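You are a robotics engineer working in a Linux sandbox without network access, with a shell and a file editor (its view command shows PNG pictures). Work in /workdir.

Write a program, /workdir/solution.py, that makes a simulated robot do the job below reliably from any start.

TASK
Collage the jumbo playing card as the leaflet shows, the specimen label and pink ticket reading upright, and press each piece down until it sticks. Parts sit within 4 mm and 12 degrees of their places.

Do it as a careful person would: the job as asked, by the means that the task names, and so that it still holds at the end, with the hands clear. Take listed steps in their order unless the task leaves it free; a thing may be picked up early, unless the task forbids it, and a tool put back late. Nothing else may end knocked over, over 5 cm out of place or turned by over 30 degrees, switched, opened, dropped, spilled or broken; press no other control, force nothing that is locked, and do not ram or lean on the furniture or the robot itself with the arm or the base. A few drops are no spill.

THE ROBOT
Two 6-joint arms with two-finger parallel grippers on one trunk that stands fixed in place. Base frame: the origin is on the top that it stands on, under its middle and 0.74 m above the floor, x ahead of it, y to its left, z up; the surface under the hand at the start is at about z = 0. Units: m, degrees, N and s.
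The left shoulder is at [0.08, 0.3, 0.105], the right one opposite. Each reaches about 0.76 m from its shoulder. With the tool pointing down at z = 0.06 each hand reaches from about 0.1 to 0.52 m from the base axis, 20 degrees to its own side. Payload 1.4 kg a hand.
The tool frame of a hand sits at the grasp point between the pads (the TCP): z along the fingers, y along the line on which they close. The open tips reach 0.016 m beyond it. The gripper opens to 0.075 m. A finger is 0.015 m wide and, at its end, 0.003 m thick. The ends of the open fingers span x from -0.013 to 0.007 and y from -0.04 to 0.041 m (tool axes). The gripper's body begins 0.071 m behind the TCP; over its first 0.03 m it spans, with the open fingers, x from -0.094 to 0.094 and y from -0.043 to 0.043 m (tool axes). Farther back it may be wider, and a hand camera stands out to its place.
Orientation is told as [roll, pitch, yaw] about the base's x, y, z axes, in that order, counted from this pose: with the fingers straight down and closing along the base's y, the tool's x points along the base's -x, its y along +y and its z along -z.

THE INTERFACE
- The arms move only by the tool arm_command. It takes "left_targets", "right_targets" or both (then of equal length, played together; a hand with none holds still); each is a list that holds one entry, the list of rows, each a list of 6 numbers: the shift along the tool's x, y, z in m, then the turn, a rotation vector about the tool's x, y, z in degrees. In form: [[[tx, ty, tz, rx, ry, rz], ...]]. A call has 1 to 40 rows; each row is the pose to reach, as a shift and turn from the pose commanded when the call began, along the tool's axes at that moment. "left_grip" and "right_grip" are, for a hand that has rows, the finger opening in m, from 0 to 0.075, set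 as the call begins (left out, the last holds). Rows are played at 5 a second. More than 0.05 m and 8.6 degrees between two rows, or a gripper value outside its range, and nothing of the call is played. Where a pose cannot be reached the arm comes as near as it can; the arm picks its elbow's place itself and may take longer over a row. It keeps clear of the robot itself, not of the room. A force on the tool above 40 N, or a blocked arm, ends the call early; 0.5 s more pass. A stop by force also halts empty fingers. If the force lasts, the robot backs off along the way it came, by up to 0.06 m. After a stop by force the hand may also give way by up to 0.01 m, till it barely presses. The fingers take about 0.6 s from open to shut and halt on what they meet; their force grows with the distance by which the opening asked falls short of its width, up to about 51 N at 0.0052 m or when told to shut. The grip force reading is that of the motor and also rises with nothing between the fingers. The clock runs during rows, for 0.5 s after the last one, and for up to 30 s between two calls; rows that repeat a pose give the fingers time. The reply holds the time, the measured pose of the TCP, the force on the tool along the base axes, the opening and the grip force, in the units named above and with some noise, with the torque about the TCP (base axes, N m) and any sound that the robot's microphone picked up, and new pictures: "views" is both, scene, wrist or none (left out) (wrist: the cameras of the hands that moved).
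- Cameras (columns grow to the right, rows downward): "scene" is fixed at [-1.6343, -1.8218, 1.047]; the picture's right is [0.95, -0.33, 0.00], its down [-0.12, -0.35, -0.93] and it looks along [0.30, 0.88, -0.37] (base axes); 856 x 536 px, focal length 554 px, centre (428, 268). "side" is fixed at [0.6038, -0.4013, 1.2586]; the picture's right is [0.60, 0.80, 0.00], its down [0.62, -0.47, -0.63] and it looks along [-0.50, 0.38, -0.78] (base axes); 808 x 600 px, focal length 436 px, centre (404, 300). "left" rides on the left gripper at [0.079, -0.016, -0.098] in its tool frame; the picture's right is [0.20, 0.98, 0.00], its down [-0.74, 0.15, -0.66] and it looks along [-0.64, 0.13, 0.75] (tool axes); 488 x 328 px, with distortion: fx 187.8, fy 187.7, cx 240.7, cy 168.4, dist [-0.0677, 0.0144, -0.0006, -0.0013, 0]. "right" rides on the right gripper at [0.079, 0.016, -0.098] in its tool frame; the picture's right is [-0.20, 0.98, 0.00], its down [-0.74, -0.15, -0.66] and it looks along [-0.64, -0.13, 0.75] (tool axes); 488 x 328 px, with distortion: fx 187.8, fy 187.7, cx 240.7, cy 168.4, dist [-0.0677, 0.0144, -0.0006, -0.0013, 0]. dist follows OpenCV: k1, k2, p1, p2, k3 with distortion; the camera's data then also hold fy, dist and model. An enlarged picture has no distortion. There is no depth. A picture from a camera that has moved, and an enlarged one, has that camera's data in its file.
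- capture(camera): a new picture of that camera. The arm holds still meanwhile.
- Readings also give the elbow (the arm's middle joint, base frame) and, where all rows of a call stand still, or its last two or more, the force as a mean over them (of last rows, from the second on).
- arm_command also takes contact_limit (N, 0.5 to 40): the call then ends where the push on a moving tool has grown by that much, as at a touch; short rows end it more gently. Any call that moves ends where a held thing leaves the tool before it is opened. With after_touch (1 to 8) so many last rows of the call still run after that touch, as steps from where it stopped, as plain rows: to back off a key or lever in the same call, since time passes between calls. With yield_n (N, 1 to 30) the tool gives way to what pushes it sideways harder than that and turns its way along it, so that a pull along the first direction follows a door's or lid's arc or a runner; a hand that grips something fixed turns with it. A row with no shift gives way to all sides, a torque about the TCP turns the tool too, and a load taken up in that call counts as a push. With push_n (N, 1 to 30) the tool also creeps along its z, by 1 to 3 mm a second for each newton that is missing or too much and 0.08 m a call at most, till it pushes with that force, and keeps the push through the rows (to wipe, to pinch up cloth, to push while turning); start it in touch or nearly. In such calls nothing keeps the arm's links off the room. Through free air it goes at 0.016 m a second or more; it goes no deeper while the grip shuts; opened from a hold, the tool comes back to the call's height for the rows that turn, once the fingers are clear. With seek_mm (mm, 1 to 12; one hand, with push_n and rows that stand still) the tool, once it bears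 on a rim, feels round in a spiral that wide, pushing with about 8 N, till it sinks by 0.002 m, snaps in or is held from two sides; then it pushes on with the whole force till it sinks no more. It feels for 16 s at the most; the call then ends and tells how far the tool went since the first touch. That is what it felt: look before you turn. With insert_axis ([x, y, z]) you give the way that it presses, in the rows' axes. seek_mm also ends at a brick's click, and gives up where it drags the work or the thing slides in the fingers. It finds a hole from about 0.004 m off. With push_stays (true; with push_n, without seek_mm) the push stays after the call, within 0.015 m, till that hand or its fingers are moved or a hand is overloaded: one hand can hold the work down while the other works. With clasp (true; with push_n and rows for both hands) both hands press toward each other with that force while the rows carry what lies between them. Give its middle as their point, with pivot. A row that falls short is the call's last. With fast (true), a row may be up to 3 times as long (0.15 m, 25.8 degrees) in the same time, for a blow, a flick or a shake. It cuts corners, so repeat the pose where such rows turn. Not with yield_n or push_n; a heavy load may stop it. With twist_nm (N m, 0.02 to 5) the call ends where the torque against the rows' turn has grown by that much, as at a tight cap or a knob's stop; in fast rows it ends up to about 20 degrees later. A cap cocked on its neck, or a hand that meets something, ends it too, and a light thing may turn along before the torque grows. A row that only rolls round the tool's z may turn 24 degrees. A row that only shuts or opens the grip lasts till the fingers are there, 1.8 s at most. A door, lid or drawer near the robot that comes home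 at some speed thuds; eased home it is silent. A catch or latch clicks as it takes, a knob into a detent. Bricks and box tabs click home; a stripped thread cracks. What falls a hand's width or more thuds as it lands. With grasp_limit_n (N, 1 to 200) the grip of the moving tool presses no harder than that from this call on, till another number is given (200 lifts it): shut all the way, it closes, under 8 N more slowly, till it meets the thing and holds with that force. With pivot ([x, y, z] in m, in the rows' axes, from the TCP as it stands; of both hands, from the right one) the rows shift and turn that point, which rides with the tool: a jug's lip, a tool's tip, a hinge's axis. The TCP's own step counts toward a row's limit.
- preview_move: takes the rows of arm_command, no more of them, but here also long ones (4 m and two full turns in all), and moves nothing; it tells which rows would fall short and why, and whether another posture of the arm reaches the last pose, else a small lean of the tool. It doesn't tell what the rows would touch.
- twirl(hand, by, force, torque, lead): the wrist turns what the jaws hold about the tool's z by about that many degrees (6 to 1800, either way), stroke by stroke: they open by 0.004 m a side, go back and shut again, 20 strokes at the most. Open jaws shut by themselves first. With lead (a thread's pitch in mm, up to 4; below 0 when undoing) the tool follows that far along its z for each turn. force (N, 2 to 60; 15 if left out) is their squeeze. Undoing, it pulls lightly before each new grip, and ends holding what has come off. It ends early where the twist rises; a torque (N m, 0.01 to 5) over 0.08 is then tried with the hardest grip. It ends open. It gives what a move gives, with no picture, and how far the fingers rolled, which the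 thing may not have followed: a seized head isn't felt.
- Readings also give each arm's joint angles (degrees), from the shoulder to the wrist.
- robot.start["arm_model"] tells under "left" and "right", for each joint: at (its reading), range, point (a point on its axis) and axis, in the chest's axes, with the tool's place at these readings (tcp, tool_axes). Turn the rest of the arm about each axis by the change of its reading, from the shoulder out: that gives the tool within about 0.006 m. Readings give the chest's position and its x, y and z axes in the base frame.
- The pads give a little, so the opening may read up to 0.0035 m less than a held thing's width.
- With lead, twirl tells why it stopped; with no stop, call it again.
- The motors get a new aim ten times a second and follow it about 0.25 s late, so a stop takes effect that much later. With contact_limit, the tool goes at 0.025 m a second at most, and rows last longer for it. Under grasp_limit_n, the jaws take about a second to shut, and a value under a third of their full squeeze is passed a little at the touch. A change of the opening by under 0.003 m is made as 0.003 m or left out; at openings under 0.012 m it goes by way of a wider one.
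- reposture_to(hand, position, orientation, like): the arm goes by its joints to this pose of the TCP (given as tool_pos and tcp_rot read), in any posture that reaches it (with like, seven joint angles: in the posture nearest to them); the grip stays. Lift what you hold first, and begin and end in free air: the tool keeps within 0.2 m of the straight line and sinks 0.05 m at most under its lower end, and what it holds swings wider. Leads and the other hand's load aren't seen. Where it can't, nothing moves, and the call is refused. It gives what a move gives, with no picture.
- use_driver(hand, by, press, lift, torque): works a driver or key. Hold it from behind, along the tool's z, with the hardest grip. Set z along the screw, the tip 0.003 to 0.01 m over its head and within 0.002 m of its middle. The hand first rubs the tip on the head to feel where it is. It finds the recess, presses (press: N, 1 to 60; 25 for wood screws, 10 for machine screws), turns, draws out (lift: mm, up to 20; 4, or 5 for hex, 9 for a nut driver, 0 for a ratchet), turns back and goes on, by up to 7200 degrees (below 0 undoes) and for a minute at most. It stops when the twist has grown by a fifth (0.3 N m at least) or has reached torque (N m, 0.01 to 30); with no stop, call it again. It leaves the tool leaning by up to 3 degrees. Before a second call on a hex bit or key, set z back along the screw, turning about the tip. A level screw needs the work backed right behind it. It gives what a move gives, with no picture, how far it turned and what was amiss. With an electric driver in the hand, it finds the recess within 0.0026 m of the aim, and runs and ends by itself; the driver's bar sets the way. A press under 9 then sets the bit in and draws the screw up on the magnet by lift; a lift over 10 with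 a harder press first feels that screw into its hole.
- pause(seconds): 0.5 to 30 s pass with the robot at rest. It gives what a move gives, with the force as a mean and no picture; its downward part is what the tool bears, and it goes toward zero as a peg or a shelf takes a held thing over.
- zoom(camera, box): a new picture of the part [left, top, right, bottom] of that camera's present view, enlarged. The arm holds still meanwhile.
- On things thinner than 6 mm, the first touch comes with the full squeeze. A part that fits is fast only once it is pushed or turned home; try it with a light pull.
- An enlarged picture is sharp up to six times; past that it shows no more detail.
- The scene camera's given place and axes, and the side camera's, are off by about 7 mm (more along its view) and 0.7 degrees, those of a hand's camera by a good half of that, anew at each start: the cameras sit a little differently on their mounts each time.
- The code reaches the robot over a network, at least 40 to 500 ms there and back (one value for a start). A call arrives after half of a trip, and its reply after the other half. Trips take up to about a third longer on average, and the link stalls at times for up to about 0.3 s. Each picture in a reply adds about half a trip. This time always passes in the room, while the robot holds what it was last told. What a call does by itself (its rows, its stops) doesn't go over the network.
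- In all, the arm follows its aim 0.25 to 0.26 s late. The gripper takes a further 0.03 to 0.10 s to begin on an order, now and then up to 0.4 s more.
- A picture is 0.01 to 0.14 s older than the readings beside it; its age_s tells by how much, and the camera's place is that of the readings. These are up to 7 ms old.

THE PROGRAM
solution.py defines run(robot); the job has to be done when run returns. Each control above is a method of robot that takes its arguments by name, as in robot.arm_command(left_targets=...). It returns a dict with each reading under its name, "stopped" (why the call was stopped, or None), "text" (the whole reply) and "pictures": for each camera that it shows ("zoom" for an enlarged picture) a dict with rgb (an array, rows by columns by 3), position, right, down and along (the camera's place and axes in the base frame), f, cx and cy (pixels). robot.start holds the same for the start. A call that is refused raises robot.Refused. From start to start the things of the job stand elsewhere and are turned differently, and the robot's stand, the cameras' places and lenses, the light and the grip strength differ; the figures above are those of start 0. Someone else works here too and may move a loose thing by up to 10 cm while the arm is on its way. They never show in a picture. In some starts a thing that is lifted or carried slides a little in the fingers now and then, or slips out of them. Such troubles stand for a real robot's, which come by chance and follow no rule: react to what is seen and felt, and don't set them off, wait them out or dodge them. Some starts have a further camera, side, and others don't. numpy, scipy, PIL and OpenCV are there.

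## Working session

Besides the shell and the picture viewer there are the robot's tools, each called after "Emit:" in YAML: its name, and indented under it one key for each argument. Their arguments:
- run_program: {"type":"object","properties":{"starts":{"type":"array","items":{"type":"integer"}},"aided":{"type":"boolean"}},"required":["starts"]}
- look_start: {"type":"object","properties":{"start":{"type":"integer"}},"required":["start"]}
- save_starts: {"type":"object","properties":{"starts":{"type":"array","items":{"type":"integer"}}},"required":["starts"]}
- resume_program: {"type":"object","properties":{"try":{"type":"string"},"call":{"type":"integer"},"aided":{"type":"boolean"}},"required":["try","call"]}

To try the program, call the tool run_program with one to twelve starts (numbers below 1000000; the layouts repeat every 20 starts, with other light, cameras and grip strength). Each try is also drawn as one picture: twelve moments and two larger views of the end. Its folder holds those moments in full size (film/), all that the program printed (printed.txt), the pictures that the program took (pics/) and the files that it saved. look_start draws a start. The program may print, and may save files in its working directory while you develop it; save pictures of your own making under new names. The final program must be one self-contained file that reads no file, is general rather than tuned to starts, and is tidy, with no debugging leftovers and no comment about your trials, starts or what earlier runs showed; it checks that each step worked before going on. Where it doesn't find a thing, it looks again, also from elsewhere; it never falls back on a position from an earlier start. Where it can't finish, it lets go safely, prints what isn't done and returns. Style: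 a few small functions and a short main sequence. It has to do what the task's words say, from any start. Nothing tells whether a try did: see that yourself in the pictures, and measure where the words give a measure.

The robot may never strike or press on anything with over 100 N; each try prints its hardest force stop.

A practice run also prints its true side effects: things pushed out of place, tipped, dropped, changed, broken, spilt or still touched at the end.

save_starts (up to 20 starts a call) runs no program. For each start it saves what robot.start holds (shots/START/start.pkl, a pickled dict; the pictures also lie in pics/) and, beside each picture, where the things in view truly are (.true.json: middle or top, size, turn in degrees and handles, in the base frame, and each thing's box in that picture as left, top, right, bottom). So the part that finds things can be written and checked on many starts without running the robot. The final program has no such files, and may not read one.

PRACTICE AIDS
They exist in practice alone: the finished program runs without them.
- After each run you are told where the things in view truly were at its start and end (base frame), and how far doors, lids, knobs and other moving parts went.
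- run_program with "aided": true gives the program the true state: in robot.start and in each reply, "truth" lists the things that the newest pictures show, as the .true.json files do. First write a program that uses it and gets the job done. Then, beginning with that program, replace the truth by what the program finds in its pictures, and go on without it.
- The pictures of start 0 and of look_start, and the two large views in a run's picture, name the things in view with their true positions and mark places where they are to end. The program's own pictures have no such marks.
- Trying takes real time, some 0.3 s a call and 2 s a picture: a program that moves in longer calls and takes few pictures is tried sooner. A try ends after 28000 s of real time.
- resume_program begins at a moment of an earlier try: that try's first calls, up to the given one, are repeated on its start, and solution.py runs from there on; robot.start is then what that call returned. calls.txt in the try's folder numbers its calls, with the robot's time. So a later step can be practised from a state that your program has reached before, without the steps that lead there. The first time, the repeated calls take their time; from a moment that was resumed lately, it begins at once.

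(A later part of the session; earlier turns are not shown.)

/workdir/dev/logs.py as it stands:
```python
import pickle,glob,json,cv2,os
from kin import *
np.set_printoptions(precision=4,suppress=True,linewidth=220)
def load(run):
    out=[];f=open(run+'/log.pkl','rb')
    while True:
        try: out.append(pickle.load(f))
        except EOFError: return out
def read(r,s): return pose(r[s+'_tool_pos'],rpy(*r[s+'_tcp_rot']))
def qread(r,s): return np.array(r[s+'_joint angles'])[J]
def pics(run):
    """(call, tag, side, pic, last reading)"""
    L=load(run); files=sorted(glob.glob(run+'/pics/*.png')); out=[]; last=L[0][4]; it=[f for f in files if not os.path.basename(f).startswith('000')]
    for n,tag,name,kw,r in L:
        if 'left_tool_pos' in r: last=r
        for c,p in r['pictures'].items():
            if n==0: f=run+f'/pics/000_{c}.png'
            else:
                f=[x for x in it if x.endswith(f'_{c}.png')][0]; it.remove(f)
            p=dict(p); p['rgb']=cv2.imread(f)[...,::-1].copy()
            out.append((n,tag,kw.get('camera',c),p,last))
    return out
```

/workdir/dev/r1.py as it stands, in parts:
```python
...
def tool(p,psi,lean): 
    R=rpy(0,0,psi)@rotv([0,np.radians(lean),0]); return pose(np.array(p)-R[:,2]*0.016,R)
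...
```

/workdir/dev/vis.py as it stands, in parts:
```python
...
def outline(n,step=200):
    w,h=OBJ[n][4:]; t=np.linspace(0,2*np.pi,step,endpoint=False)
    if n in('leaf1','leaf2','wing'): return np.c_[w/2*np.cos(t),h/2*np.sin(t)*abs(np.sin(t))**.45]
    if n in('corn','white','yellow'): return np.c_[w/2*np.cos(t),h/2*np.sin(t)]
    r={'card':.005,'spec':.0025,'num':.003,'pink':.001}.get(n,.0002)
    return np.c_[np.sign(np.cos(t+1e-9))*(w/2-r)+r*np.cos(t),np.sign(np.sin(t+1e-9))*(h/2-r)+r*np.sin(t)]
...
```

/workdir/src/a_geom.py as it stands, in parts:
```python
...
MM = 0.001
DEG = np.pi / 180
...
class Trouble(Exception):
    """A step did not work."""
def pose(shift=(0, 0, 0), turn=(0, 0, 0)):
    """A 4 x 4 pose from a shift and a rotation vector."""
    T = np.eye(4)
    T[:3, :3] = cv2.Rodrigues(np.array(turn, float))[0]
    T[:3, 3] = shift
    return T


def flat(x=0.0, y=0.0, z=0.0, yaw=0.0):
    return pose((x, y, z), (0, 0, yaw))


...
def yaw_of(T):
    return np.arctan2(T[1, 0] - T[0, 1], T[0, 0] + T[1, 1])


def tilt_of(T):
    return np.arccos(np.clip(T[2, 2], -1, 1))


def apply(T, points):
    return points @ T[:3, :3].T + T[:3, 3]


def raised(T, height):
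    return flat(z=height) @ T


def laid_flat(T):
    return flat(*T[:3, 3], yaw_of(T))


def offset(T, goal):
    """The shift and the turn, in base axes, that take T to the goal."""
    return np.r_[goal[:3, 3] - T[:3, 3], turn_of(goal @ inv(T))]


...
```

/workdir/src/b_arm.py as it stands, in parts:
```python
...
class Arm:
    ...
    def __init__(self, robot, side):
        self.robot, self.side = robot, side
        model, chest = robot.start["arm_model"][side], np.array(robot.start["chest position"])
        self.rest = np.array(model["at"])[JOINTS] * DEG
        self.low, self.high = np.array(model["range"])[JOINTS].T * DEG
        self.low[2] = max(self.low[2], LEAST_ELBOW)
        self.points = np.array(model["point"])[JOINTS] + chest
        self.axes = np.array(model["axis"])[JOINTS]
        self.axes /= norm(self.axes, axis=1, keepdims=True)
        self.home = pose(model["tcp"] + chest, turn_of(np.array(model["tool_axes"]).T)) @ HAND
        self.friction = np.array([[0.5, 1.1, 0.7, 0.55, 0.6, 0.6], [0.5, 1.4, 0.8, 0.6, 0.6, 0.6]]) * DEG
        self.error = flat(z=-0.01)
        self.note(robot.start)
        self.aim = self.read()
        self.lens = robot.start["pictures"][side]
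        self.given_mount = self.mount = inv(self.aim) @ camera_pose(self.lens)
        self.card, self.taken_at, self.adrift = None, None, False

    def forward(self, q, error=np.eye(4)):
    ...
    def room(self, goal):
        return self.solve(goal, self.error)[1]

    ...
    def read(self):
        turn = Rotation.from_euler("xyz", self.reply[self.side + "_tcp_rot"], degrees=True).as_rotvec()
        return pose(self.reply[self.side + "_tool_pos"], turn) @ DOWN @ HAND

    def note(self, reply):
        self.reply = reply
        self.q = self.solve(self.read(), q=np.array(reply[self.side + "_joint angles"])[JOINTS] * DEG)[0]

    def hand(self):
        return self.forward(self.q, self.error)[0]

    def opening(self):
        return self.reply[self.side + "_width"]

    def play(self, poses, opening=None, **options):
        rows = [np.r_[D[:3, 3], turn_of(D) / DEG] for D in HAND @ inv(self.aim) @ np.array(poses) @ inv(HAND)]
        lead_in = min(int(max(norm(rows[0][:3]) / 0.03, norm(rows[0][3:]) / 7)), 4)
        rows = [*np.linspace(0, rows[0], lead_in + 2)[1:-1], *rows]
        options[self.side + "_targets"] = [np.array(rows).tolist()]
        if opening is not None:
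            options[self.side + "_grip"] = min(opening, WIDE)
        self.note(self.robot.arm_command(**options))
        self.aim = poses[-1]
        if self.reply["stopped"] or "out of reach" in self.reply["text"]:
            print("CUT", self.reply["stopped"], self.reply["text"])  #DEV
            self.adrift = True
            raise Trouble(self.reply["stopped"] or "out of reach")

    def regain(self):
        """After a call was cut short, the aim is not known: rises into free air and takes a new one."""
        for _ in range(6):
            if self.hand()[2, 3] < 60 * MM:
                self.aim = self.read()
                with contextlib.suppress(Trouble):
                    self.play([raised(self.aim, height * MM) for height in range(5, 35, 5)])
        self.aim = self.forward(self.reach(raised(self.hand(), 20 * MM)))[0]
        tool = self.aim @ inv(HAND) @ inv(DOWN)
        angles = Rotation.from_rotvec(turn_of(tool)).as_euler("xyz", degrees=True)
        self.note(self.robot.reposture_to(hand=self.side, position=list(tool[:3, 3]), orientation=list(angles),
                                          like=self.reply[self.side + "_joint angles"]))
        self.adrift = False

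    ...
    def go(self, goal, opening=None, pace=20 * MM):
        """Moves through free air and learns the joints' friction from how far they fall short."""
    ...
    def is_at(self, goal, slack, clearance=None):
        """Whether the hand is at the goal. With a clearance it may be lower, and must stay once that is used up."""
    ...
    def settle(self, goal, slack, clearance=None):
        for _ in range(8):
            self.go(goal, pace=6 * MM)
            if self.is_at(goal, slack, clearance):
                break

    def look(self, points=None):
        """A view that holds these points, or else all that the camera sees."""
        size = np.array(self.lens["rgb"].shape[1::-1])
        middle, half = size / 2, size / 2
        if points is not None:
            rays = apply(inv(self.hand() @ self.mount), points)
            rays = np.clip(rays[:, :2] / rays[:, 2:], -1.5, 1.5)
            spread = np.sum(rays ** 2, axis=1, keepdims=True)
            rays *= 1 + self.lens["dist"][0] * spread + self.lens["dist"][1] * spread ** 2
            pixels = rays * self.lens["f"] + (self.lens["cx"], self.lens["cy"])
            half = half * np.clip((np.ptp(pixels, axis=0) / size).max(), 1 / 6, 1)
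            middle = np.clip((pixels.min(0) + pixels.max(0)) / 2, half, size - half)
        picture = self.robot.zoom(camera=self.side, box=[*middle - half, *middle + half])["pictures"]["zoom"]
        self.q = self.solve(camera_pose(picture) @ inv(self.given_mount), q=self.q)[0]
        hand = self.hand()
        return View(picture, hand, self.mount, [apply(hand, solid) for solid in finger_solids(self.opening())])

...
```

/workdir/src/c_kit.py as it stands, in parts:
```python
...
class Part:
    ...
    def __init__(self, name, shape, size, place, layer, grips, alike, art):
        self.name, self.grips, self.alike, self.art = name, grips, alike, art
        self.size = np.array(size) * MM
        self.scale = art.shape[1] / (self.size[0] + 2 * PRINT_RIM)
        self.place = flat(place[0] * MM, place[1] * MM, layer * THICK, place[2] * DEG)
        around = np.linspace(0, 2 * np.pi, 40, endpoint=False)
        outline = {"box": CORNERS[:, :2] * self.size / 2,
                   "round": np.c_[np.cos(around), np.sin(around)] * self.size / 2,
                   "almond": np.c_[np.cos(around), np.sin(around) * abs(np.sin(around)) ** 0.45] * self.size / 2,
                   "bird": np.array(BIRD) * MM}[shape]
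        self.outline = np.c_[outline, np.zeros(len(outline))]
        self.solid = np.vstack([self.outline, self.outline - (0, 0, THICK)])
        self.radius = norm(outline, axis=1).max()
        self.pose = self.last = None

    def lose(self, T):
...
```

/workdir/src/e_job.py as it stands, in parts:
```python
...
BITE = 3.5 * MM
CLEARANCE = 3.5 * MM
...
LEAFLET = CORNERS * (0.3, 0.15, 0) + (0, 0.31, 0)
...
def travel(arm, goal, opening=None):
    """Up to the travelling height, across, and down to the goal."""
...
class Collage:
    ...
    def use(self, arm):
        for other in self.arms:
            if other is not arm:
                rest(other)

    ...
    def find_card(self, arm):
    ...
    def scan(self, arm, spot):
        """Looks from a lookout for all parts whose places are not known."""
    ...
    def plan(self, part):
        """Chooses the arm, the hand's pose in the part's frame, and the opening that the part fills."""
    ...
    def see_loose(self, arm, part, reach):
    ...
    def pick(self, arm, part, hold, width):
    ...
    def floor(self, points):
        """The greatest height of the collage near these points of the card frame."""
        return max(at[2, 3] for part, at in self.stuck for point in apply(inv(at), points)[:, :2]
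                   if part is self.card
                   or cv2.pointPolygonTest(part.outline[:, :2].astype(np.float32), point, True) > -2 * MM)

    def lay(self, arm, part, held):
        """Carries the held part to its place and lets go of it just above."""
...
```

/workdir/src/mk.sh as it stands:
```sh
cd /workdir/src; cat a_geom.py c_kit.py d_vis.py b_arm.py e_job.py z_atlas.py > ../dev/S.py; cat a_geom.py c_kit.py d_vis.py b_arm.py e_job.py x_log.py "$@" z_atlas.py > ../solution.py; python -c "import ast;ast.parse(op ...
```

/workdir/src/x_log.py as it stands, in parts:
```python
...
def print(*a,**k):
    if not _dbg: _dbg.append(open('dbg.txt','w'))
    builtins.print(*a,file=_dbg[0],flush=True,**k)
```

```bash
cd /workdir/src; cat e_job.py; cat x_log.py x_t6.py x_t8.py
```

```text
TRAVEL = 30 * MM
BITE = 3.5 * MM
CLEARANCE = 3.5 * MM
PRESS = 10
# Where a hand looks from (x ahead, y toward its own side): for the card, and from the card for the other parts.
CARD_LOOKOUTS = [(0.34, 0.05), (0.27, 0.05), (0.4, 0.05), (0.34, 0.18), (0.25, 0.18)]
PART_LOOKOUTS = [(-0.05, 0.19), (0.06, 0.19), (0.06, 0.07), (-0.05, 0.07), (-0.12, 0.13), (-0.12, 0.27), (-0.03, 0.31),
                 (0.07, 0.29)]
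# The ground behind the board in the card's frame, where the leaflet shows pictures of the parts.
LEAFLET = CORNERS * (0.3, 0.15, 0) + (0, 0.31, 0)
WAITING = (0.3, 0.44)


def station(arm, spot, origin=(0, 0)):
    return flat(origin[0] + spot[0], origin[1] + spot[1] * (1 if arm.side == "left" else -1), 0.09)


def alone(part):
    return [(part, np.eye(4))]


def surround(part, T, margin):
    """Corners of a box round the part."""
    return apply(T, CORNERS * [*part.size / 2 + margin, 0])


def travel(arm, goal, opening=None):
    """Up to the travelling height, across, and down to the goal."""
    here = arm.hand()
    if norm(offset(here, goal)[:2]) > 10 * MM:
        if here[2, 3] < TRAVEL - 5 * MM:
            arm.go(raised(here, TRAVEL - here[2, 3]), pace=8 * MM)
        if goal[2, 3] < TRAVEL - 5 * MM:
            arm.go(raised(goal, TRAVEL - goal[2, 3]), opening)
    arm.go(goal, opening)


def rest(arm):
    goal = station(arm, WAITING)
    if norm(offset(arm.hand(), goal)[:3]) > 0.03:
        travel(arm, goal, WIDE)


class Collage:
    """The job's state. A part's pose is kept in the card's frame, and each arm has its own idea of the card's."""

    def __init__(self, robot):
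        self.arms = [Arm(robot, "left"), Arm(robot, "right")]
        self.card, *self.parts = unpack_kit()
        self.stuck, self.card_lost = [(self.card, np.eye(4))], False

    def use(self, arm):
        for other in self.arms:
            if other is not arm:
                rest(other)

    def spot(self, arm, view, members, plane, reach, rim=PRINT_RIM, tries=1):
        """Looks for a group all over a view and makes sure with a close one. Gives its pose or None."""
        part, view = members[0][0], copy.copy(view)
        scale = min(0.8 / MM, 12 / part.radius) if reach > 0.1 else min(1.8 / MM, 24 / part.radius)
        turns = all_turns(part, scale)[:1 if part.alike > 2 and rim > 0 else None]
        for _ in range(tries):
            score, guess = search(view, plane, members, reach, turns, scale, rim)[0]
            if score < (0.38 if tries == 1 else 0.2):
                break
            likeness, T = identify(arm.look(surround(part, guess, 12 * MM)), guess, members, 10 * MM)
            print("  spot", part.name, "%.2f %.2f" % (score, likeness), T[:3, 3] * 1e3, round(yaw_of(T) / DEG, 1), round(tilt_of(T) / DEG, 1))  #DEV
            if likeness > FOUND and abs(T[2, 3]) < 0.035:
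                return T
            view.hiders = view.hiders + [apply(guess, part.solid * 0.7)]
        return None

    def find_card(self, arm):
        self.use(arm)
        for spot in CARD_LOOKOUTS * 2:
            travel(arm, station(arm, spot))
            if arm.mount is arm.given_mount and not arm.find_mount():
                continue
            view = arm.look()
            card = self.spot(arm, view, self.stuck, view.middle(0), 0.17)
            if card is not None:
                arm.level(card)
                print("card", arm.side, arm.card[:3, 3] * 1e3, yaw_of(arm.card) / DEG, "error", turn_of(arm.error) / DEG)  #DEV
                return
        raise Trouble("the playing card is not to be seen")

    def refind_card(self, arm):
        """Follows a card that was moved, so that the loose parts keep their places on the board."""
        before = arm.card
        self.find_card(arm)
        moved, self.card_lost = inv(before) @ arm.card, False
        for other in self.arms:
            if other is not arm:
                other.card = other.card @ moved
        for part in self.parts:
            if part.pose is not None and part not in dict(self.stuck):
                part.pose = inv(moved) @ part.pose

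    def scan(self, arm, spot):
        """Looks from a lookout for all parts whose places are not known."""
        self.use(arm)
        travel(arm, station(arm, spot, arm.card[:2, 3]), WIDE)
        view = arm.look()
        view.hiders += [apply(arm.card @ part.pose, part.solid * 1.3) for part in self.parts if part.pose is not None]
        view.hiders += [apply(arm.card, self.card.solid), apply(arm.card, LEAFLET)]
        for part in self.parts:
            T = self.spot(arm, view, alone(part), view.middle(8 * MM), 0.17) if part.pose is None else None
            if T is not None:
                part.pose = inv(arm.card) @ T
                view.hiders.append(apply(T, part.solid * 1.3))

    def scan_near(self, part, point):
        """Looks closely round a point of the card's frame, on the board and on the collage alike."""
        arm = min(self.arms, key=lambda arm: norm((apply(arm.card, point) - arm.points[0])[:2]))
        plane = flat(*apply(arm.card, point)[:2], 6 * MM)
        self.use(arm)
        travel(arm, flat(0.03, 0, 0.04) @ plane, WIDE)
        view = arm.look(apply(plane, CORNERS * (0.06 + part.radius)))
        view.hiders += self.twins(arm, part)
        for rim in (PRINT_RIM, INSIDE):
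            T = self.spot(arm, view, alone(part), plane, 0.06, rim, tries=3)
            if T is not None:
                part.pose = inv(arm.card) @ T
                return

    def twins(self, arm, part):
        return [apply(arm.card @ other.pose, other.solid) for other in self.parts
                if other.name == part.name and other is not part and other.pose is not None]

    def find(self, part):
        """Looks in one place after another until the part is found: first where it was last."""
        for point in [] if part.last is None else [part.last, np.zeros(3)]:
            if part.pose is None:
                self.scan_near(part, point)
        for spot, arm in itertools.product(PART_LOOKOUTS, self.arms):
            if part.pose is None:
                self.scan(arm, spot)
        if part.pose is None:
            part.last = part.place[:3, 3]
            raise Trouble("it is not to be seen")

    def plan(self, part):
        """Chooses the arm, the hand's pose in the part's frame, and the opening that the part fills."""
        options = []
        for arm in self.arms:
            far = norm((arm.card @ part.pose)[:2, 3] - arm.points[0, :2])
            for angle, flip, lean in itertools.product(part.grips, (0, 180), (0, 6, -6, 12, -12, 18, -18)):
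                hold = flat(yaw=(angle + flip - 90) * DEG)
                low, high = np.sort(apply(inv(hold), part.outline)[:, 1])[[0, -1]]
                hold = hold @ pose((0, (low + high) / 2, -BITE), (0, lean * DEG, 0))
                cost = abs(lean) + 30 * far + abs(yaw_of(arm.card @ part.place @ hold)) * 2
                options.append((cost, arm, hold, high - low))
        options.sort(key=lambda option: option[0])
        for needed in (7 * DEG, 2.5 * DEG):
            for _, arm, hold, width in options:
                ends = [arm.card @ at @ hold for at in (part.place, part.pose)]
                if all(arm.room(raised(end, up)) > needed for end in ends for up in (12 * MM, 0)):
                    return arm, hold, width
        raise Trouble("out of reach")

    def see_loose(self, arm, part, reach):
        guess = arm.card @ part.pose
        if tilt_of(guess) < 8 * DEG:
            guess = laid_flat(guess)
        view = arm.look(surround(part, guess, reach))
        view.hiders += self.twins(arm, part)
        likeness, T = track(view, guess, alone(part), reach)
        if likeness < SURE:
            other = identify(view, guess, alone(part), reach)
            if other[0] > likeness + 0.02:
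                likeness, T = other
        print("   loose %.2f" % likeness, T[:3, 3] * 1e3, "%.1f" % (yaw_of(T) / DEG), "tilt %.1f" % (tilt_of(T) / DEG), "moved", offset(guess, T)[:3] * 1e3)  #DEV
        if likeness < GOOD:
            part.lose(part.pose)
            raise Trouble("it is not where it lay")
        if tilt_of(T) < 3 * DEG:
            T = laid_flat(T)
        part.pose = inv(arm.card) @ T
        return T

    def pick(self, arm, part, hold, width):
        self.use(arm)
        travel(arm, raised(arm.card @ part.pose @ hold, 22 * MM), width + 20 * MM)
        arm.settle(raised(self.see_loose(arm, part, 25 * MM) @ hold, 8 * MM), 2 * MM)
        for _ in range(5):
            goal = self.see_loose(arm, part, 6 * MM) @ hold
            print("   pick gap", offset(arm.hand(), goal)[:3] * 1e3)  #DEV
            if arm.is_at(goal, 1.2 * MM):
                break
            arm.settle(goal, 0.9 * MM)
        else:
            raise Trouble("the hand does not get to it")
        arm.grip(0)
        arm.taken_at = arm.q
        print("   grip", arm.opening() * 1e3, width * 1e3, arm.reply[arm.side + "_gripper_force"])  #DEV
        held = inv(arm.hand()) @ arm.card @ part.pose
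        held[1, 3] = inv(hold)[1, 3]
        if not width - 4.5 * MM < arm.opening() < width + 2.5 * MM:
            raise Trouble("the grip missed")
        return held

    def see_both(self, arm, part, guess):
        """Looks at the collage and at a part on or above its place. Gives the part's pose."""
        around = [surround(part, T, max(12 * MM, 30 * MM - part.size.min() / 2)) for T in (guess, arm.card @ part.place)]
        view = arm.look(np.vstack(around))
        likeness, T = track(view, guess, alone(part), 8 * MM)
        if likeness < GOOD:
            print("   both %.2f" % likeness)  #DEV
            raise Trouble("it is not where it should be")
        view.hiders.append(apply(T, part.solid))
        card_likeness, card = track(view, arm.card, self.stuck, 15 * MM)
        if card_likeness < GOOD:
            print("   both %.2f %.2f" % (likeness, card_likeness))  #DEV
            self.card_lost = True
            raise Trouble("the card is not where it lay")
        old = arm.card  #DEV
        fix = arm.level(card)
        print("   both %.2f %.2f" % (likeness, card_likeness), "card moved", offset(old, arm.card)[[0, 1, 5]] * [1e3, 1e3, 57.3], "fix", offset(view.hand, fix @ view.hand)[2:5] * [1e3, 57.3, 57.3], end=" ")  #DEV
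        return fix @ T

    def floor(self, points):
        """The greatest height of the collage near these points of the card frame."""
        return max(at[2, 3] for part, at in self.stuck for point in apply(inv(at), points)[:, :2]
                   if part is self.card
                   or cv2.pointPolygonTest(part.outline[:, :2].astype(np.float32), point, True) > -2 * MM)

    def lay(self, arm, part, held):
        """Carries the held part to its place and lets go of it just above."""
        tips = np.array([(x, side * (arm.opening() / 2 + y), 0)
                         for x in (-6 * MM, 0, 6 * MM) for y in (1 * MM, 4 * MM, 7 * MM) for side in (1, -1)])
        travel(arm, raised(arm.card @ part.place @ inv(held), 20 * MM))
        for step in range(8):
            T = self.see_both(arm, part, arm.hand() @ held)
            held = inv(arm.hand()) @ T
            ends = apply(part.place @ inv(held), tips)
            lift = max(CLEARANCE, self.floor(ends) - ends[:, 2].min() + 1.5 * MM)
            goal = raised(arm.card @ part.place @ inv(held), lift)
            print("held", held[:3, 3] * 1e3, turn_of(held) / DEG, "lift %.1f" % (lift * 1e3), "gap", offset(arm.hand(), goal)[:3] * 1e3)  #DEV
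            if arm.is_at(goal, 1.1 * MM, lift - 0.3 * MM):
                break
            if step == 0:
                arm.settle(raised(goal, 4 * MM), 2 * MM)
            else:
                arm.settle(goal, 0.8 * MM, lift - 0.3 * MM)
        arm.taken_at = None
        part.lose(inv(arm.card) @ arm.hand())
        arm.grip(arm.opening() + 9 * MM)

    def check(self, arm, part):
        """Lifts the hand off the part and makes sure that it lies in its place."""
        arm.go(raised(arm.hand(), 14 * MM), pace=4 * MM)
        arm.grip(WIDE)
        T = self.see_both(arm, part, arm.card @ part.place)
        part.pose = inv(arm.card) @ T
        gap = offset(part.place, part.pose)
        print("\n   CHECK", part.name, gap[:3] * 1e3, gap[3:] / DEG)  #DEV
        if norm(gap[:2]) > 3.3 * MM or norm(gap[3:]) > 10 * DEG:
            raise Trouble("it lies askew")

    def press(self, arm, part):
        """Presses the part's middle with the shut fingers, with their lower edge if they lean."""
        top = arm.hand()
        edge = np.array([np.clip(-top[2, 0] / (5 * DEG), -1, 1) * 6 * MM, 0, 0])
        top[:3, 3] += [*(arm.card @ part.pose)[:2, 3], part.place[2, 3]] - apply(top, edge)
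        arm.go(raised(top, 8 * MM), 0)
        arm.grip(0, 30)
        arm.settle(raised(top, 2.5 * MM), 1.2 * MM, 2 * MM)
        for depth in (26 * MM, 34 * MM, 42 * MM):
            force = arm.bear_down(depth)
            print("   press %2.0f" % (depth * 1e3), np.array(arm.reply[arm.side + "_wrist_force"]), offset(top, arm.hand())[:3] * 1e3)  #DEV
            if force > PRESS:
                break
        gap = offset(top, arm.hand())
        arm.go(raised(arm.hand(), 3 * MM), pace=2 * MM)
        if force < PRESS or norm(gap[:3]) > 7 * MM:
            raise Trouble("the press did not bear on it")

    def add(self, part):
        """Sticks one part into its place, starting afresh when a step fails."""
        for tries_left in range(5, -1, -1):
            try:
                if self.card_lost:
                    self.refind_card(self.arms[tries_left % 2])
                self.find(part)
                arm, hold, width = self.plan(part)
                print(part.name, arm.side, turn_of(hold) / DEG, "call", arm.robot.n)  #DEV
                self.lay(arm, part, self.pick(arm, part, hold, width))
                self.check(arm, part)
                self.press(arm, part)
                self.check(arm, part)
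                self.stuck.append((part, part.pose))
                return
            except Trouble as trouble:
                print("TROUBLE", part.name, trouble)  #DEV
                self.let_go(part)
                if not tries_left:
                    raise

    def let_go(self, part):
        """Frees the hands. A part that is still held goes back to where it was taken."""
        for arm in self.arms:
            if arm.taken_at is not None and arm.opening() < 6 * MM:
                part.lose(inv(arm.card) @ arm.hand())
            if arm.adrift:
                arm.regain()
            if arm.taken_at is not None and arm.opening() > 6 * MM:
                back = arm.forward(arm.taken_at, arm.error)[0]
                travel(arm, raised(back, 9 * MM))
                arm.settle(raised(back, 2.5 * MM), 1 * MM, 2 * MM)
            arm.taken_at = None
            if arm.opening() < WIDE - 5 * MM:
                arm.grip(arm.opening() + 9 * MM)
                arm.go(raised(arm.hand(), 15 * MM), pace=5 * MM)
import pickle
np.set_printoptions(precision=1,suppress=True,linewidth=200)
class Log:
    def __init__(s,robot):
        s.robot=robot; s.start=robot.start; s.Refused=robot.Refused; s.n=0; s.f=open('log.pkl','wb'); s.tag=''
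        s.put('start',{},robot.start)
    def put(s,name,kw,r):
        r=dict(r); r['pictures']={c:{k:v for k,v in p.items() if k!='rgb'} for c,p in r.get('pictures',{}).items()}
        pickle.dump((s.n,s.tag,name,kw,r),s.f); s.f.flush(); s.n+=1
    def __getattr__(s,name):
        def call(**kw):
            r=getattr(s.robot,name)(**kw); s.put(name,kw,r); return r
        return call
import builtins
_dbg=[]
def print(*a,**k):
    if not _dbg: _dbg.append(open('dbg.txt','w'))
    builtins.print(*a,file=_dbg[0],flush=True,**k)
def run(robot):
    robot=Log(robot)
    c=Collage(robot)
    for arm in c.arms: c.find_card(arm)
    for part in c.parts:
        robot.tag=part.name
        try: c.add(part)
        except Trouble: break
    for a in c.arms: rest(a)
DROPS={'sky panel':(0.55,30),'pink ticket':(0.9,30),'specimen label':(0.5,30),'leaf':(0.8,30),'cornflower':(0.08,25),'wing':(1.0,35),'white flower':(0.75,30),'yellow centre':(0.9,30)}
def run(robot):
    robot=Log(robot)
    c=Collage(robot); old=c.lay
    def lay(arm,part,held):
        if part.name in DROPS:
            f,h=DROPS.pop(part.name); a=arm.hand(); b=arm.card@part.place@inv(held); d=offset(a,b)
            g=turned(pose(d[:3]*f)@a,d[3:]*f,a[:3,3]+d[:3]*f); g[2,3]=h*MM
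            travel(arm,g); arm.grip(arm.opening()+4*MM); arm.grip(0); arm.adrift=True
            print('DROPPED at',(inv(arm.card)@arm.hand())[:3,3]*1e3,'call',robot.n); raise Trouble('slip')
        old(arm,part,held)
    c.lay=lay
    for arm in c.arms: c.find_card(arm)
    for part in c.parts:
        robot.tag=part.name
        try: c.add(part)
        except Trouble: break
    for a in c.arms: rest(a)
```

```bash
cd /workdir/src; cat d_vis.py
```

```text
GOOD, FOUND, SURE = 0.7, 0.8, 0.92
INSIDE = -0.6 * MM
STRIPE = 1.7 * MM
STIFF, LIMP = 0.15 * DEG, 4 * DEG
# Sections through a finger in mm: height, near and far edge, inner face, outer face at the near and far edge.
FINGER = [(0, -6.2, 6, 0.1, 2.85, 2.3), (26.7, -6.3, 29, 0.8, 7.55, 4), (70, -6.4, 63.3, 3.5, 25.8, 26.2)]


def finger_solids(opening):
    """The two fingers as convex point sets in the hand frame."""
    solids = []
    for side in (1, -1):
        rings = [[(x * MM, side * (opening / 2 + y * MM), height * MM)
                  for x, y in ((near, inner), (far, inner), (near, outer_near), (far, outer_far))]
                 for height, near, far, inner, outer_near, outer_far in FINGER]
        solids += [np.array(lower + upper) for lower, upper in zip(rings, rings[1:])]
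    return solids


def camera_pose(picture):
    return pose(picture["position"], turn_of(np.c_[picture["right"], picture["down"], picture["along"]]))


class View:
    """A picture without distortion, with its camera's pose and the solids that hide parts of it."""

    def __init__(self, picture, hand, mount, hiders):
        self.rgb, self.hand, self.camera, self.hiders = picture["rgb"].astype(np.float32), hand, hand @ mount, hiders
        f = picture["f"]
        self.lens = np.array([[f, 0, picture["cx"] - 0.5], [0, f, picture["cy"] - 0.5], [0, 0, 1]])

    def project(self, points):
        rays = apply(inv(self.camera), points) @ self.lens.T
        return rays[..., :2] / rays[..., 2:]

    def holds(self, pixel, margin):
        return np.all(pixel > margin) and np.all(pixel < np.array(self.rgb.shape[1::-1]) - margin)

    def middle(self, height):
        """A level pose at that height in the middle of what a hand sees that points down."""
        return flat(self.camera[0, 3] + 0.07, self.camera[1, 3], height)

    def sharpness(self, T):
        """Pixels to the metre at T."""
        return self.lens[0, 0] / norm(T[:3, 3] - self.camera[:3, 3])


def outline_of(view, solids):
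    """Points on the solids' joint outline in the view, and its outward normals in the picture."""
    hulls = [solid[cv2.convexHull(view.project(solid).astype(np.float32), returnPoints=False)[:, 0]] for solid in solids]
    rings, points, normals = [view.project(hull).astype(np.float32) for hull in hulls], [], []
    for hull, ring in zip(hulls, rings):
        for start, end, (dx, dy) in zip(np.roll(hull, 1, axis=0), hull, ring - np.roll(ring, 1, axis=0)):
            normal = np.array([dy, -dx]) / np.hypot(dx, dy)
            for point in np.linspace(start, end, int(np.hypot(dx, dy) / 4) + 3)[1:-1]:
                beside = view.project(point) + 2 * normal
                if view.holds(beside, 15) and all(cv2.pointPolygonTest(other, beside, False) < 0 for other in rings):
                    points.append(point)
                    normals.append(normal)
    return np.array(points), np.array(normals)


def fit_outline(view, solids, camera):
    """Moves the camera till the dark solids' outline lies on edges. Gives its pose and the share that does."""
    light, change = np.log(view.rgb.max(axis=2) + 20), np.zeros(6)
    view.camera = camera
    for reach in (45, 30, 15, 6, 3):
        points, normals = outline_of(view, solids)
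        steps = np.arange(-reach, reach, 0.25)
        probes = (view.project(points)[:, None] + steps[:, None] * normals[:, None]).astype(np.float32)
        profiles = cv2.remap(cv2.GaussianBlur(light, (0, 0), 1 + reach / 30), probes, None, cv2.INTER_CUBIC,
                             borderMode=cv2.BORDER_REPLICATE)
        edges = probes[np.arange(len(points)), np.argmax(profiles[:, 8:] - profiles[:, :-8], axis=1) + 4]

        def misfit(x):
            view.camera = camera @ pose(x[:3] * MM, x[3:] * DEG)
            gaps = np.sum((view.project(points) - edges) * normals, axis=1)
            return np.r_[np.arctan(gaps / (reach / 4)) * 0.5, x[:3] / 4, x[3:] / 0.4]

        change = least_squares(misfit, change).x
    return camera @ pose(change[:3] * MM, change[3:] * DEG), np.mean(abs(misfit(change)[:-6]) < 0.5)


class Plan:
    """A view redrawn square on the plane of pose T, out to `half` on either side, with `scale` pixels a metre."""

    def __init__(self, view, T, half, scale):
        self.view, self.T, self.scale = view, T, scale
        self.eye = apply(inv(T), view.camera[:3, 3])
        self.middle = np.ceil(np.ones(2) * half * scale)
        self.size = tuple((2 * self.middle + 1).astype(int))
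        to_plane = np.array([[1, 0, -self.middle[0]], [0, -1, self.middle[1]], [0, 0, scale]])
        warp = view.lens @ (inv(view.camera) @ T)[:3, [0, 1, 3]] @ to_plane
        flags = cv2.INTER_LINEAR | cv2.WARP_INVERSE_MAP
        self.seen = cv2.warpPerspective(shrunk(view.rgb, view.sharpness(T) / scale), warp, self.size, flags=flags,
                                        borderMode=cv2.BORDER_REPLICATE)
        self.clear = cv2.warpPerspective(np.ones(view.rgb.shape[:2], np.uint8), warp, self.size, flags=flags)
        for solid in view.hiders:
            self.hide(self.clear, apply(inv(T), solid))

    def pixels(self, points):
        rays = points - self.eye
        on_plane = self.eye[:2] + rays[:, :2] * (self.eye[2] / np.maximum(-rays[:, 2:], 5 * MM))
        return (on_plane * (1, -1) * self.scale + self.middle).astype(np.float32)

    def hide(self, mask, solid):
        hull = np.round(cv2.convexHull(self.pixels(solid))).astype(np.int32)
        cv2.fillConvexPoly(mask, hull, 0)
        cv2.polylines(mask, [hull], True, 0, max(1, round(1.6 * MM * self.scale)))

    def draw(self, members, rim):
        """How the (part, pose in T) pairs should look: colours, where they show, and their heights."""
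        colours, heights = np.zeros_like(self.seen), np.zeros(self.clear.shape)
        shown = np.zeros_like(self.clear)
        for part, at in sorted(members, key=lambda member: member[1][2, 3]):
            corners = np.array([(0, 0, 0), (0.01, 0, 0), (0, 0.01, 0)])
            in_print = corners[:, :2] * (1, -1) * part.scale + (np.array(part.art.shape[1::-1]) - 1) / 2
            warp = cv2.getAffineTransform(in_print.astype(np.float32), self.pixels(apply(at, corners)))
            art = cv2.warpAffine(shrunk(part.art, part.scale / self.scale), warp, self.size,
                                 borderMode=cv2.BORDER_REPLICATE)
            edge = [np.round(self.pixels(apply(at, part.outline)) * 16).astype(np.int32)]
            face = cv2.fillPoly(np.zeros_like(shown), edge, 1, shift=4)
            cv2.polylines(face, edge, True, int(rim > 0), max(1, round(2 * abs(rim) * self.scale)), shift=4)
            self.hide(shown, apply(at, part.solid))
            face = face > 0
            colours[face], heights[face], shown[face] = art[face], at[2, 3], 1
        return colours, shown, heights


def shrunk(image, factor):
    """The image smoothed for being sampled that many times more coarsely."""
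    return cv2.GaussianBlur(image, (0, 0), 0.45 * np.sqrt(factor ** 2 - 1)) if factor > 1.2 else image


def pattern(image, mask):
    """The image's fine pattern within the mask, free of shading and colour cast."""
    weight = np.dstack([mask] * 3).astype(np.float32)
    fine, coarse = (cv2.GaussianBlur(np.sqrt(image + 8) * weight, (0, 0), sigma)
                    / (cv2.GaussianBlur(weight, (0, 0), sigma) + 1e-4) for sigma in (1.0, 3.5))
    detail = (fine - coarse) / (coarse + 1e-3)
    return detail * weight / np.sqrt(np.sum(detail ** 2 * weight) / (weight.sum() + 1) + 1e-9)


def tints(image, mask):
    """Brightness and, weighing more, hue. What lies outside the mask takes the commonest colour."""
    layers = np.log(image + 10) @ np.float32([(0.33, 5, 1.5), (0.33, -5, 1.5), (0.33, 0, -3)])
    return (layers - np.median(layers[mask > 0], axis=0)) * mask[..., None] if mask.any() else layers * 0


def extent(members):
    return abs(np.vstack([apply(at, part.outline) for part, at in members])[:, :2]).max(0) + 4 * MM


def scales(view, T, members):
    """The coarsest and the finest scale at which a group is compared with the view."""
    finest = min(members[0][0].scale, view.sharpness(T))
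    return min(finest, max(1 / MM, 24 / extent(members).max())), finest


def fit_step(view, T, members, scale, rim):
    """How alike the group at T and the view are, and the normal equations for a better T."""
    plan = Plan(view, T, extent(members) + max(rim, 0), scale)
    colours, shown, heights = plan.draw(members, rim)
    mask = shown & plan.clear
    rows, columns = np.nonzero(cv2.erode(mask, np.ones((3, 3))))
    if len(rows) < max(20, 0.1 * shown.sum()):
        return 0, np.zeros((6, 6)), np.zeros(6)
    seen, model = pattern(plan.seen, mask), pattern(colours, mask)
    down, right = (slope[rows, columns] for slope in np.gradient((seen + model) * scale / 2, axis=(0, 1)))
    seen, model = seen[rows, columns], model[rows, columns]
    rays = np.c_[columns - plan.middle[0], plan.middle[1] - rows, 0 * rows] / scale - plan.eye
    points = plan.eye + rays * (1 - heights[rows, columns, None] / plan.eye[2])
    slopes = np.stack([right, -down, (right * rays[:, :1] - down * rays[:, 1:2]) / plan.eye[2]], axis=-1)
    J = np.concatenate([slopes, np.cross(points[:, None], slopes)], axis=-1).reshape(-1, 6)
    likeness = np.sum(seen * model) / (norm(seen) * norm(model) + 1e-9)
    weights = np.repeat(0.01 / max(1 - likeness, 0.03) / (1 + np.mean((model - seen) ** 2, axis=1)), 3)
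    return likeness, J.T * weights @ J, J.T * weights @ (model - seen).ravel()


def refine(view, T, members, tilt, rough=False):
    """Fits the pose of a rigid group of parts to the view, coarse to fine. Gives (likeness, pose).

    A rough fit goes by the group's outline on the board, and reaches farther."""
    guess, (coarse, fine) = T, scales(view, T, members)
    stiffness = np.diag([(5 * MM) ** -2] * 3 + [tilt ** -2] * 2 + [(5 * DEG) ** -2]) / (10 if rough else 1)
    for scale in np.geomspace(*((coarse / 4, coarse) if rough else (coarse, fine)), 3):
        for _ in range(8):
            likeness, matrix, pull = fit_step(view, T, members, scale, 4 / scale if rough else INSIDE)
            step = np.linalg.solve(matrix + stiffness, pull - stiffness @ offset(np.eye(4), inv(guess) @ T))
            T = T @ pose(step[:3], step[3:])
            if norm(step[:3]) + norm(step[3:]) * norm(extent(members)) < 0.25 / scale:
                break
    return likeness, T


def search(view, T, members, reach, turns, scale, rim, feature=tints):
    """Slides and turns a group over its plane. Gives the best (likeness, pose) for each turn, best first."""
    wide = Plan(view, T, norm(extent(members)) + reach + 2 / scale, scale)
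    seen, found = feature(wide.seen, wide.clear), []
    for turn in turns:
        group = [(part, flat(yaw=turn) @ at) for part, at in members]
        near = Plan(view, T, extent(group), scale)
        colours, shown, _ = near.draw(group, rim)
        model, weight = feature(colours, shown), shown.astype(np.float32)
        model = (model - model[shown > 0].mean(0)) * weight[..., None]
        left, top = (wide.middle - near.middle - np.ceil(reach * scale)).astype(int)
        window = seen[top:len(seen) - top, left:seen.shape[1] - left]
        *sums, squares = (cv2.matchTemplate(layer, weight, cv2.TM_CCORR)
                          for layer in (*cv2.split(window), np.sum(window ** 2, axis=2)))
        power = squares - np.sum(np.square(sums), axis=0) / weight.sum() + np.sum(model ** 2)
        _, best, _, corner = cv2.minMaxLoc(2 * cv2.matchTemplate(window, model, cv2.TM_CCORR) / power)
        found.append((best, T @ flat(*(corner - np.ceil(reach * scale)) * (1, -1) / scale, 0, turn)))
    return sorted(found, key=lambda item: -item[0])


def all_turns(part, scale):
    """Turns that lie two or three pixels apart at the part's rim."""
    return np.linspace(0, 2 * np.pi, 4 * int(part.radius * scale * 0.6 + 1), endpoint=False)


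def best_of(*fits):
    return max(fits, key=lambda fit: fit[0])


def best_fit(view, found, members, tilt):
    """Refines the first few distinct finds. Gives the best (likeness, pose)."""
    starts = []
    for _, T in found:
        if all(norm(offset(T, other) / np.repeat([0.9 * MM, 10 * DEG], 3)) > 1 for other in starts):
            starts.append(T)
    return best_of(*(refine(view, T, members, tilt) for T in starts[:4]))


def identify(view, guess, members, reach):
    """Finds a group near the guess, however it is turned: by its outline on the board, or by its print alone."""
    part = members[0][0]
    coarse, fine = (min(pixels / min(part.radius, 24 * MM), view.sharpness(guess)) for pixels in (12, 24))
    outlined = search(view, guess, members, reach, all_turns(part, coarse), coarse, PRINT_RIM)[0][1]
    aslant = refine(view, outlined, members, LIMP, rough=True)[1]
    best = (0, guess)
    for middle, within in ((outlined, 2.5 * MM), (aslant, 2.5 * MM), (guess, reach)):
        if best[0] < SURE:
            found = search(view, middle, members, within, all_turns(part, fine), fine, INSIDE)
            best = best_of(best, best_fit(view, found, members, LIMP))
    return best


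def track(view, guess, members, reach):
    """Finds a group close to where it is expected, whatever lies round it. Gives (likeness, pose).

    It keeps its tilt unless another fits clearly better. A striped print is also tried one stripe farther."""
    scale, turns = scales(view, guess, members)[0], np.array([0, -4, 4]) * DEG
    found = [search(view, guess, members, reach, turns, scale, rim, feature)[0]
             for rim, feature in ((INSIDE, tints), (INSIDE, pattern), (PRINT_RIM, tints))]
    hops = STRIPE * np.r_[np.eye(2), -np.eye(2)] if members[0][0].radius < 25 * MM else []
    best = best_fit(view, [(0, guess)] + found, members, STIFF)
    while True:
        rival = best_of(refine(view, best[1], members, LIMP),
                        *(refine(view, best[1] @ flat(*hop), members, STIFF) for hop in hops))
        if rival[0] < best[0] + 0.004:
            return best
        best = rival
```

View /tmp/a.png

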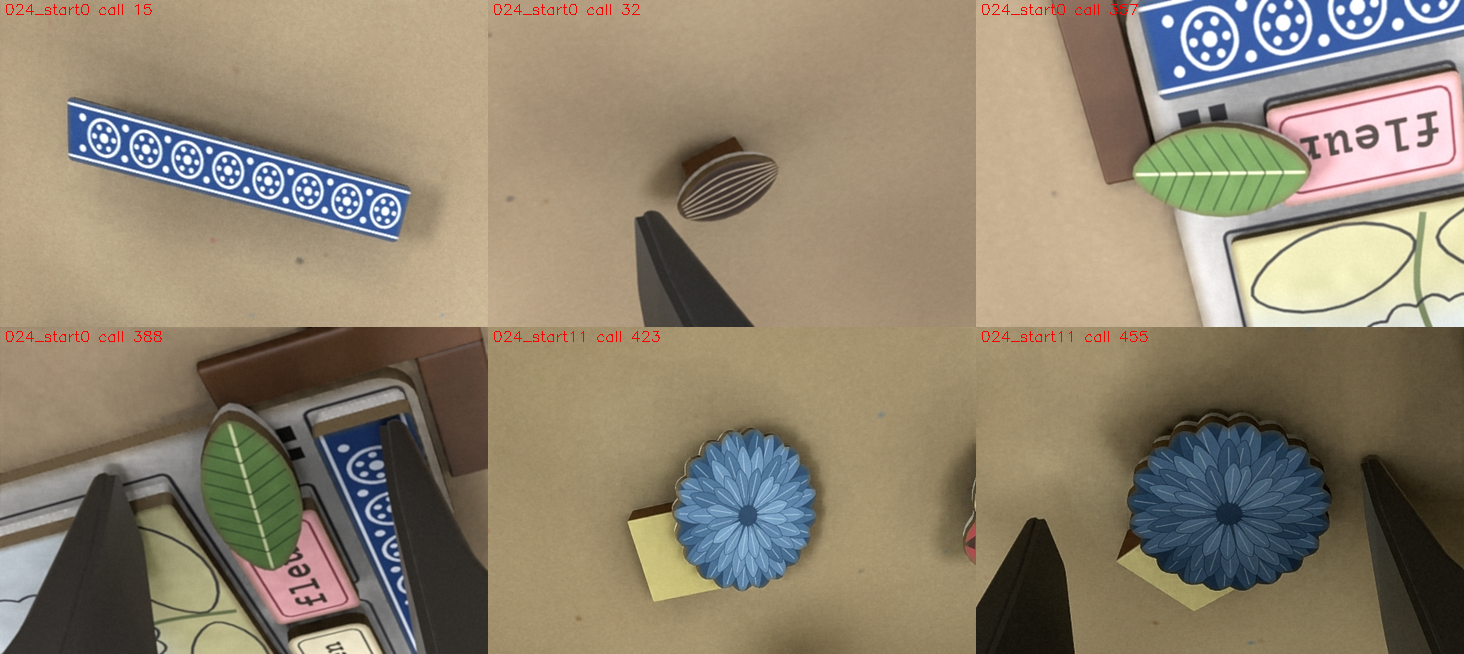

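```bash
cd /workdir; ls; ls tries 2>/dev/null | tail -8; cat dev/sum.sh; cat dev/zi.py; cat dev/ll.py
```

```text
dev
lst.py
pics
runs
shots
solution.py
src
start0
# brief log of a run
grep -vE "pick gap|loose|spot" $1/dbg.txt | sed -e 's/card moved.*held/held/' -e 's/card moved.*//' | cut -c1-150
# zi.py RUN call... : picture index of the first zoom at/after each call -> contact sheet
import sys,glob,cv2,numpy as np
from logs import load
ims=[]
for spec in sys.argv[1:]:
    run,calls=spec.split(':'); run=glob.glob('/workdir/runs/%s'%run)[0]; L=load(run); Z=[n for n,t,nm,k,r in L if nm=='zoom']; fs=sorted(glob.glob(run+'/pics/*_zoom.png'),key=lambda f:int(f.split('/')[-1].split('_')[0]))
    for c in calls.split(','):
        i=min(np.searchsorted(Z,int(c)),len(Z)-1); im=cv2.resize(cv2.imread(fs[i]),(488,327)); cv2.putText(im,'%s call %d'%(run.split('/')[-1],Z[i]),(4,14),0,0.5,(0,0,255),1); ims.append(im)
while len(ims)%3: ims.append(ims[0]*0)
cv2.imwrite('/tmp/a.png',np.vstack([np.hstack(ims[i:i+3]) for i in range(0,len(ims),3)]))
# ll.py RUN lo hi side : brief list of calls
from logs import *
import sys
np.set_printoptions(precision=1,suppress=True,linewidth=220)
L=load('../runs/'+sys.argv[1]); s=sys.argv[4]
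for n,t,nm,k,r in L[int(sys.argv[2]):int(sys.argv[3])]:
    if nm=='zoom' : print(n,'zoom'); continue
    rows=k.get(s+'_targets',[[]])[0]
    print(n,nm[:7],'t%.0f'%r['t'],len(rows),np.array(r[s+'_tool_pos'])*1e3,np.array(r[s+'_tcp_rot']),'F',np.array(r[s+'_wrist_force']),'w%.1f'%(r[s+'_width']*1e3),np.array(r[s+'_joint angles'])[J],r['stopped'] or '',[l for l in r['text'].split('\n') if ':' not in l[:24] or 'sound' in l][:2] or '')
```

```bash
cd /workdir/src; cp -r /workdir/src /workdir/dev/src_024; python - <<'E'
import re
def sub(f,a,b):
    s=open(f).read(); assert s.count(a)==1,(f,a,s.count(a)); open(f,'w').write(s.replace(a,b))
f='b_arm.py'
sub(f,'''        self.card, self.taken_at, self.adrift = None, None, False
''','''        self.card, self.leaflet, self.taken_at, self.adrift = None, None, None, False

    def call(self, control, **arguments):
        try:
            return getattr(self.robot, control)(**arguments)
        except self.robot.Refused as refusal:
            raise Trouble(refusal)
''')
sub(f,'self.note(self.robot.arm_command(**options))','self.note(self.call("arm_command", **options))')
sub(f,'''print("CUT", self.reply["stopped"], self.reply["text"])''','''print("CUT", self.reply["stopped"], self.reply["text"][:200])''')
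sub(f,'''        self.note(self.robot.reposture_to(hand=self.side, position=list(tool[:3, 3]), orientation=list(angles),
                                          like=self.reply[self.side + "_joint angles"]))''','''        self.note(self.call("reposture_to", hand=self.side, position=list(tool[:3, 3]), orientation=list(angles),
                            like=self.reply[self.side + "_joint angles"]))''')
sub(f,'self.robot.zoom(camera=self.side, box=','self.call("zoom", camera=self.side, box=')
sub(f,'''        for _ in range(8):
            self.go(goal, pace=6 * MM)
            if self.is_at(goal, slack, clearance):
                break
''','''        """Nears the goal in small steps. If something keeps the hand from it, that is not taken for friction."""
        friction = self.friction
        for _ in range(8):
            self.go(goal, pace=6 * MM)
            if self.is_at(goal, slack, clearance):
                return
        self.friction = friction
''')
f='c_kit.py'
sub(f,'''        self.pose = self.last = None
''','''        self.pose, self.last, self.tried = None, None, []
''')
f='e_job.py'
sub(f,'''TRAVEL = 30 * MM
''','''BOARD = -2 * MM
TRAVEL = 30 * MM
''')
sub(f,'''self.stuck, self.card_lost = [(self.card, np.eye(4))], False''','''self.stuck, self.card_lost = [(self.card, np.eye(4))], True''')
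s=open(f).read()
a=s.index('    def refind_card'); b=s.index('    def scan(self')
s=s[:a]+'''    def survey(self):
        """Finds the card with both hands. The loose parts then have to be looked for anew."""
        for arm in self.arms:
            self.find_card(arm)
            arm.leaflet = apply(arm.card, LEAFLET) if arm.leaflet is None else arm.leaflet
        for part in self.parts[len(self.stuck) - 1:]:
            part.pose = None
        self.card_lost = False

'''+s[b:]
a=s.index('    def plan(self'); b=s.index('    def see_loose')
s=s[:a]+'''    def plan(self, part):
        """Chooses the arm, the hand's pose over the part as if it lay level, and the opening that the part fills.

        Best is an upright hand, a level line between the fingers, room for their tips, and a grip not yet tried."""
        options = []
        for arm, angle, flip in itertools.product(self.arms, part.grips, (0, 180)):
            line = flat(yaw=(angle + flip - 90) * DEG)
            low, high = np.sort(apply(inv(line), part.outline)[:, 1])[[0, -1]]
            line = line @ flat(0, (low + high) / 2, -BITE)
            cost = (30 * norm((arm.card @ part.pose)[:2, 3] - arm.points[0, :2])
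                    + 2 * abs(yaw_of(arm.card @ part.place @ line)) + abs((part.pose @ line)[2, 1]) / DEG
                    + 5 * max(0, self.overlap(laid_flat(part.pose) @ line, high - low)) / MM
                    + 8 * part.tried.count((arm, angle, flip)))
            options += [(cost + abs(lean), (arm, angle, flip), line @ pose(turn=(0, lean * DEG, 0)), high - low)
                        for lean in range(-18, 19, 6)]
        options.sort(key=lambda option: option[0])
        for needed, (_, grip, hold, width) in itertools.product((7 * DEG, 2.5 * DEG), options):
            arm, taken = grip[0], laid_flat(part.pose) @ hold
            ends = [arm.card @ taken, arm.card @ part.place @ inv(part.pose) @ taken]
            if all(arm.room(raised(end, up)) > needed for end in ends for up in (12 * MM, 0)):
                part.tried.append(grip)
                return arm, hold, width
        raise Trouble("out of reach")

'''+s[b:]
a=s.index('    def pick(self'); b=s.index('    def see_both')
s=s[:a]+'''    def pick(self, arm, part, hold, width):
        """Takes the part by its edges. Gives its pose in the hand."""
        def grasp():
            goal = laid_flat(part.pose) @ hold
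            return arm.card @ raised(goal, max(0, self.overlap(goal, width + play) + 0.4 * MM))

        play = 9 * MM if part.pose[2, 3] < part.place[2, 3] + 2 * MM and part.last is not None else 20 * MM
        self.use(arm)
        travel(arm, raised(grasp(), 22 * MM), width + play)
        self.see_loose(arm, part, 25 * MM)
        arm.settle(raised(grasp(), 8 * MM), 2 * MM)
        for _ in range(4):
            self.see_loose(arm, part, 6 * MM)
            print("   pick gap", offset(arm.hand(), grasp())[:3] * 1e3)  #DEV
            if arm.is_at(grasp(), 1.2 * MM):
                break
            arm.settle(grasp(), 0.9 * MM)
        arm.grip(0)
        arm.taken_at = arm.q
        print("   grip", arm.opening() * 1e3, width * 1e3, arm.reply[arm.side + "_gripper_force"])  #DEV
        if not width - 4.5 * MM < arm.opening() < width + 2.5 * MM:
            raise Trouble("the grip missed")
        held = inv(arm.hand()) @ arm.card @ part.pose
        held[1, 3] = inv(hold)[1, 3]
        return held

'''+s[b:]
a=s.index('    def floor(self'); b=s.index('    def lay(self')
s=s[:a]+'''    def overlap(self, hand, opening):
        """How deep the fingertips of a hand posed in the card's frame would be in the board or the collage."""
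        tips = apply(hand, np.array([(x * MM, side * (opening / 2 + y * MM), 0)
                                     for x in (-6, 0, 6) for y in (1, 4, 7) for side in (1, -1)]))
        under = [at[2, 3] for part, at in self.stuck for tip in apply(inv(at), tips)
                 if cv2.pointPolygonTest(part.outline[:, :2].astype(np.float32), tip[:2], True) > -2 * MM]
        return max([BOARD, *under]) - tips[:, 2].min()

'''+s[b:]
open(f,'w').write(s)
sub(f,'''        tips = np.array([(x, side * (arm.opening() / 2 + y), 0)
                         for x in (-6 * MM, 0, 6 * MM) for y in (1 * MM, 4 * MM, 7 * MM) for side in (1, -1)])
''','')
sub(f,'''            ends = apply(part.place @ inv(held), tips)
            lift = max(CLEARANCE, self.floor(ends) - ends[:, 2].min() + 1.5 * MM)
''','''            lift = max(CLEARANCE, self.overlap(part.place @ inv(held), arm.opening()) + 1.5 * MM)
''')
sub(f,'apply(arm.card, LEAFLET)]\n        for part','arm.leaflet]\n        for part')
sub(f,'''        if tilt_of(T) < 3 * DEG:
            T = laid_flat(T)
        part.pose = inv(arm.card) @ T
        return T
''','''        part.pose = inv(arm.card) @ (laid_flat(T) if tilt_of(T) < 3 * DEG else T)
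''')
E
grep -n "def add" -A45 e_job.py | head -60
```

```text
284:    def add(self, part):
285-        """Sticks one part into its place, starting afresh when a step fails."""
286-        for tries_left in range(5, -1, -1):
287-            try:
288-                if self.card_lost:
289-                    self.refind_card(self.arms[tries_left % 2])
290-                self.find(part)
291-                arm, hold, width = self.plan(part)
292-                print(part.name, arm.side, turn_of(hold) / DEG, "call", arm.robot.n)  #DEV
293-                self.lay(arm, part, self.pick(arm, part, hold, width))
294-                self.check(arm, part)
295-                self.press(arm, part)
296-                self.check(arm, part)
297-                self.stuck.append((part, part.pose))
298-                return
299-            except Trouble as trouble:
300-                print("TROUBLE", part.name, trouble)  #DEV
301-                self.let_go(part)
302-                if not tries_left:
303-                    raise
304-
305-    def let_go(self, part):
306-        """Frees the hands. A part that is still held goes back to where it was taken."""
307-        for arm in self.arms:
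308-            if arm.taken_at is not None and arm.opening() < 6 * MM:
309-                part.lose(inv(arm.card) @ arm.hand())
310-            if arm.adrift:
311-                arm.regain()
312-            if arm.taken_at is not None and arm.opening() > 6 * MM:
313-                back = arm.forward(arm.taken_at, arm.error)[0]
314-                travel(arm, raised(back, 9 * MM))
315-                arm.settle(raised(back, 2.5 * MM), 1 * MM, 2 * MM)
316-            arm.taken_at = None
317-            if arm.opening() < WIDE - 5 * MM:
318-                arm.grip(arm.opening() + 9 * MM)
319-                arm.go(raised(arm.hand(), 15 * MM), pace=5 * MM)
```

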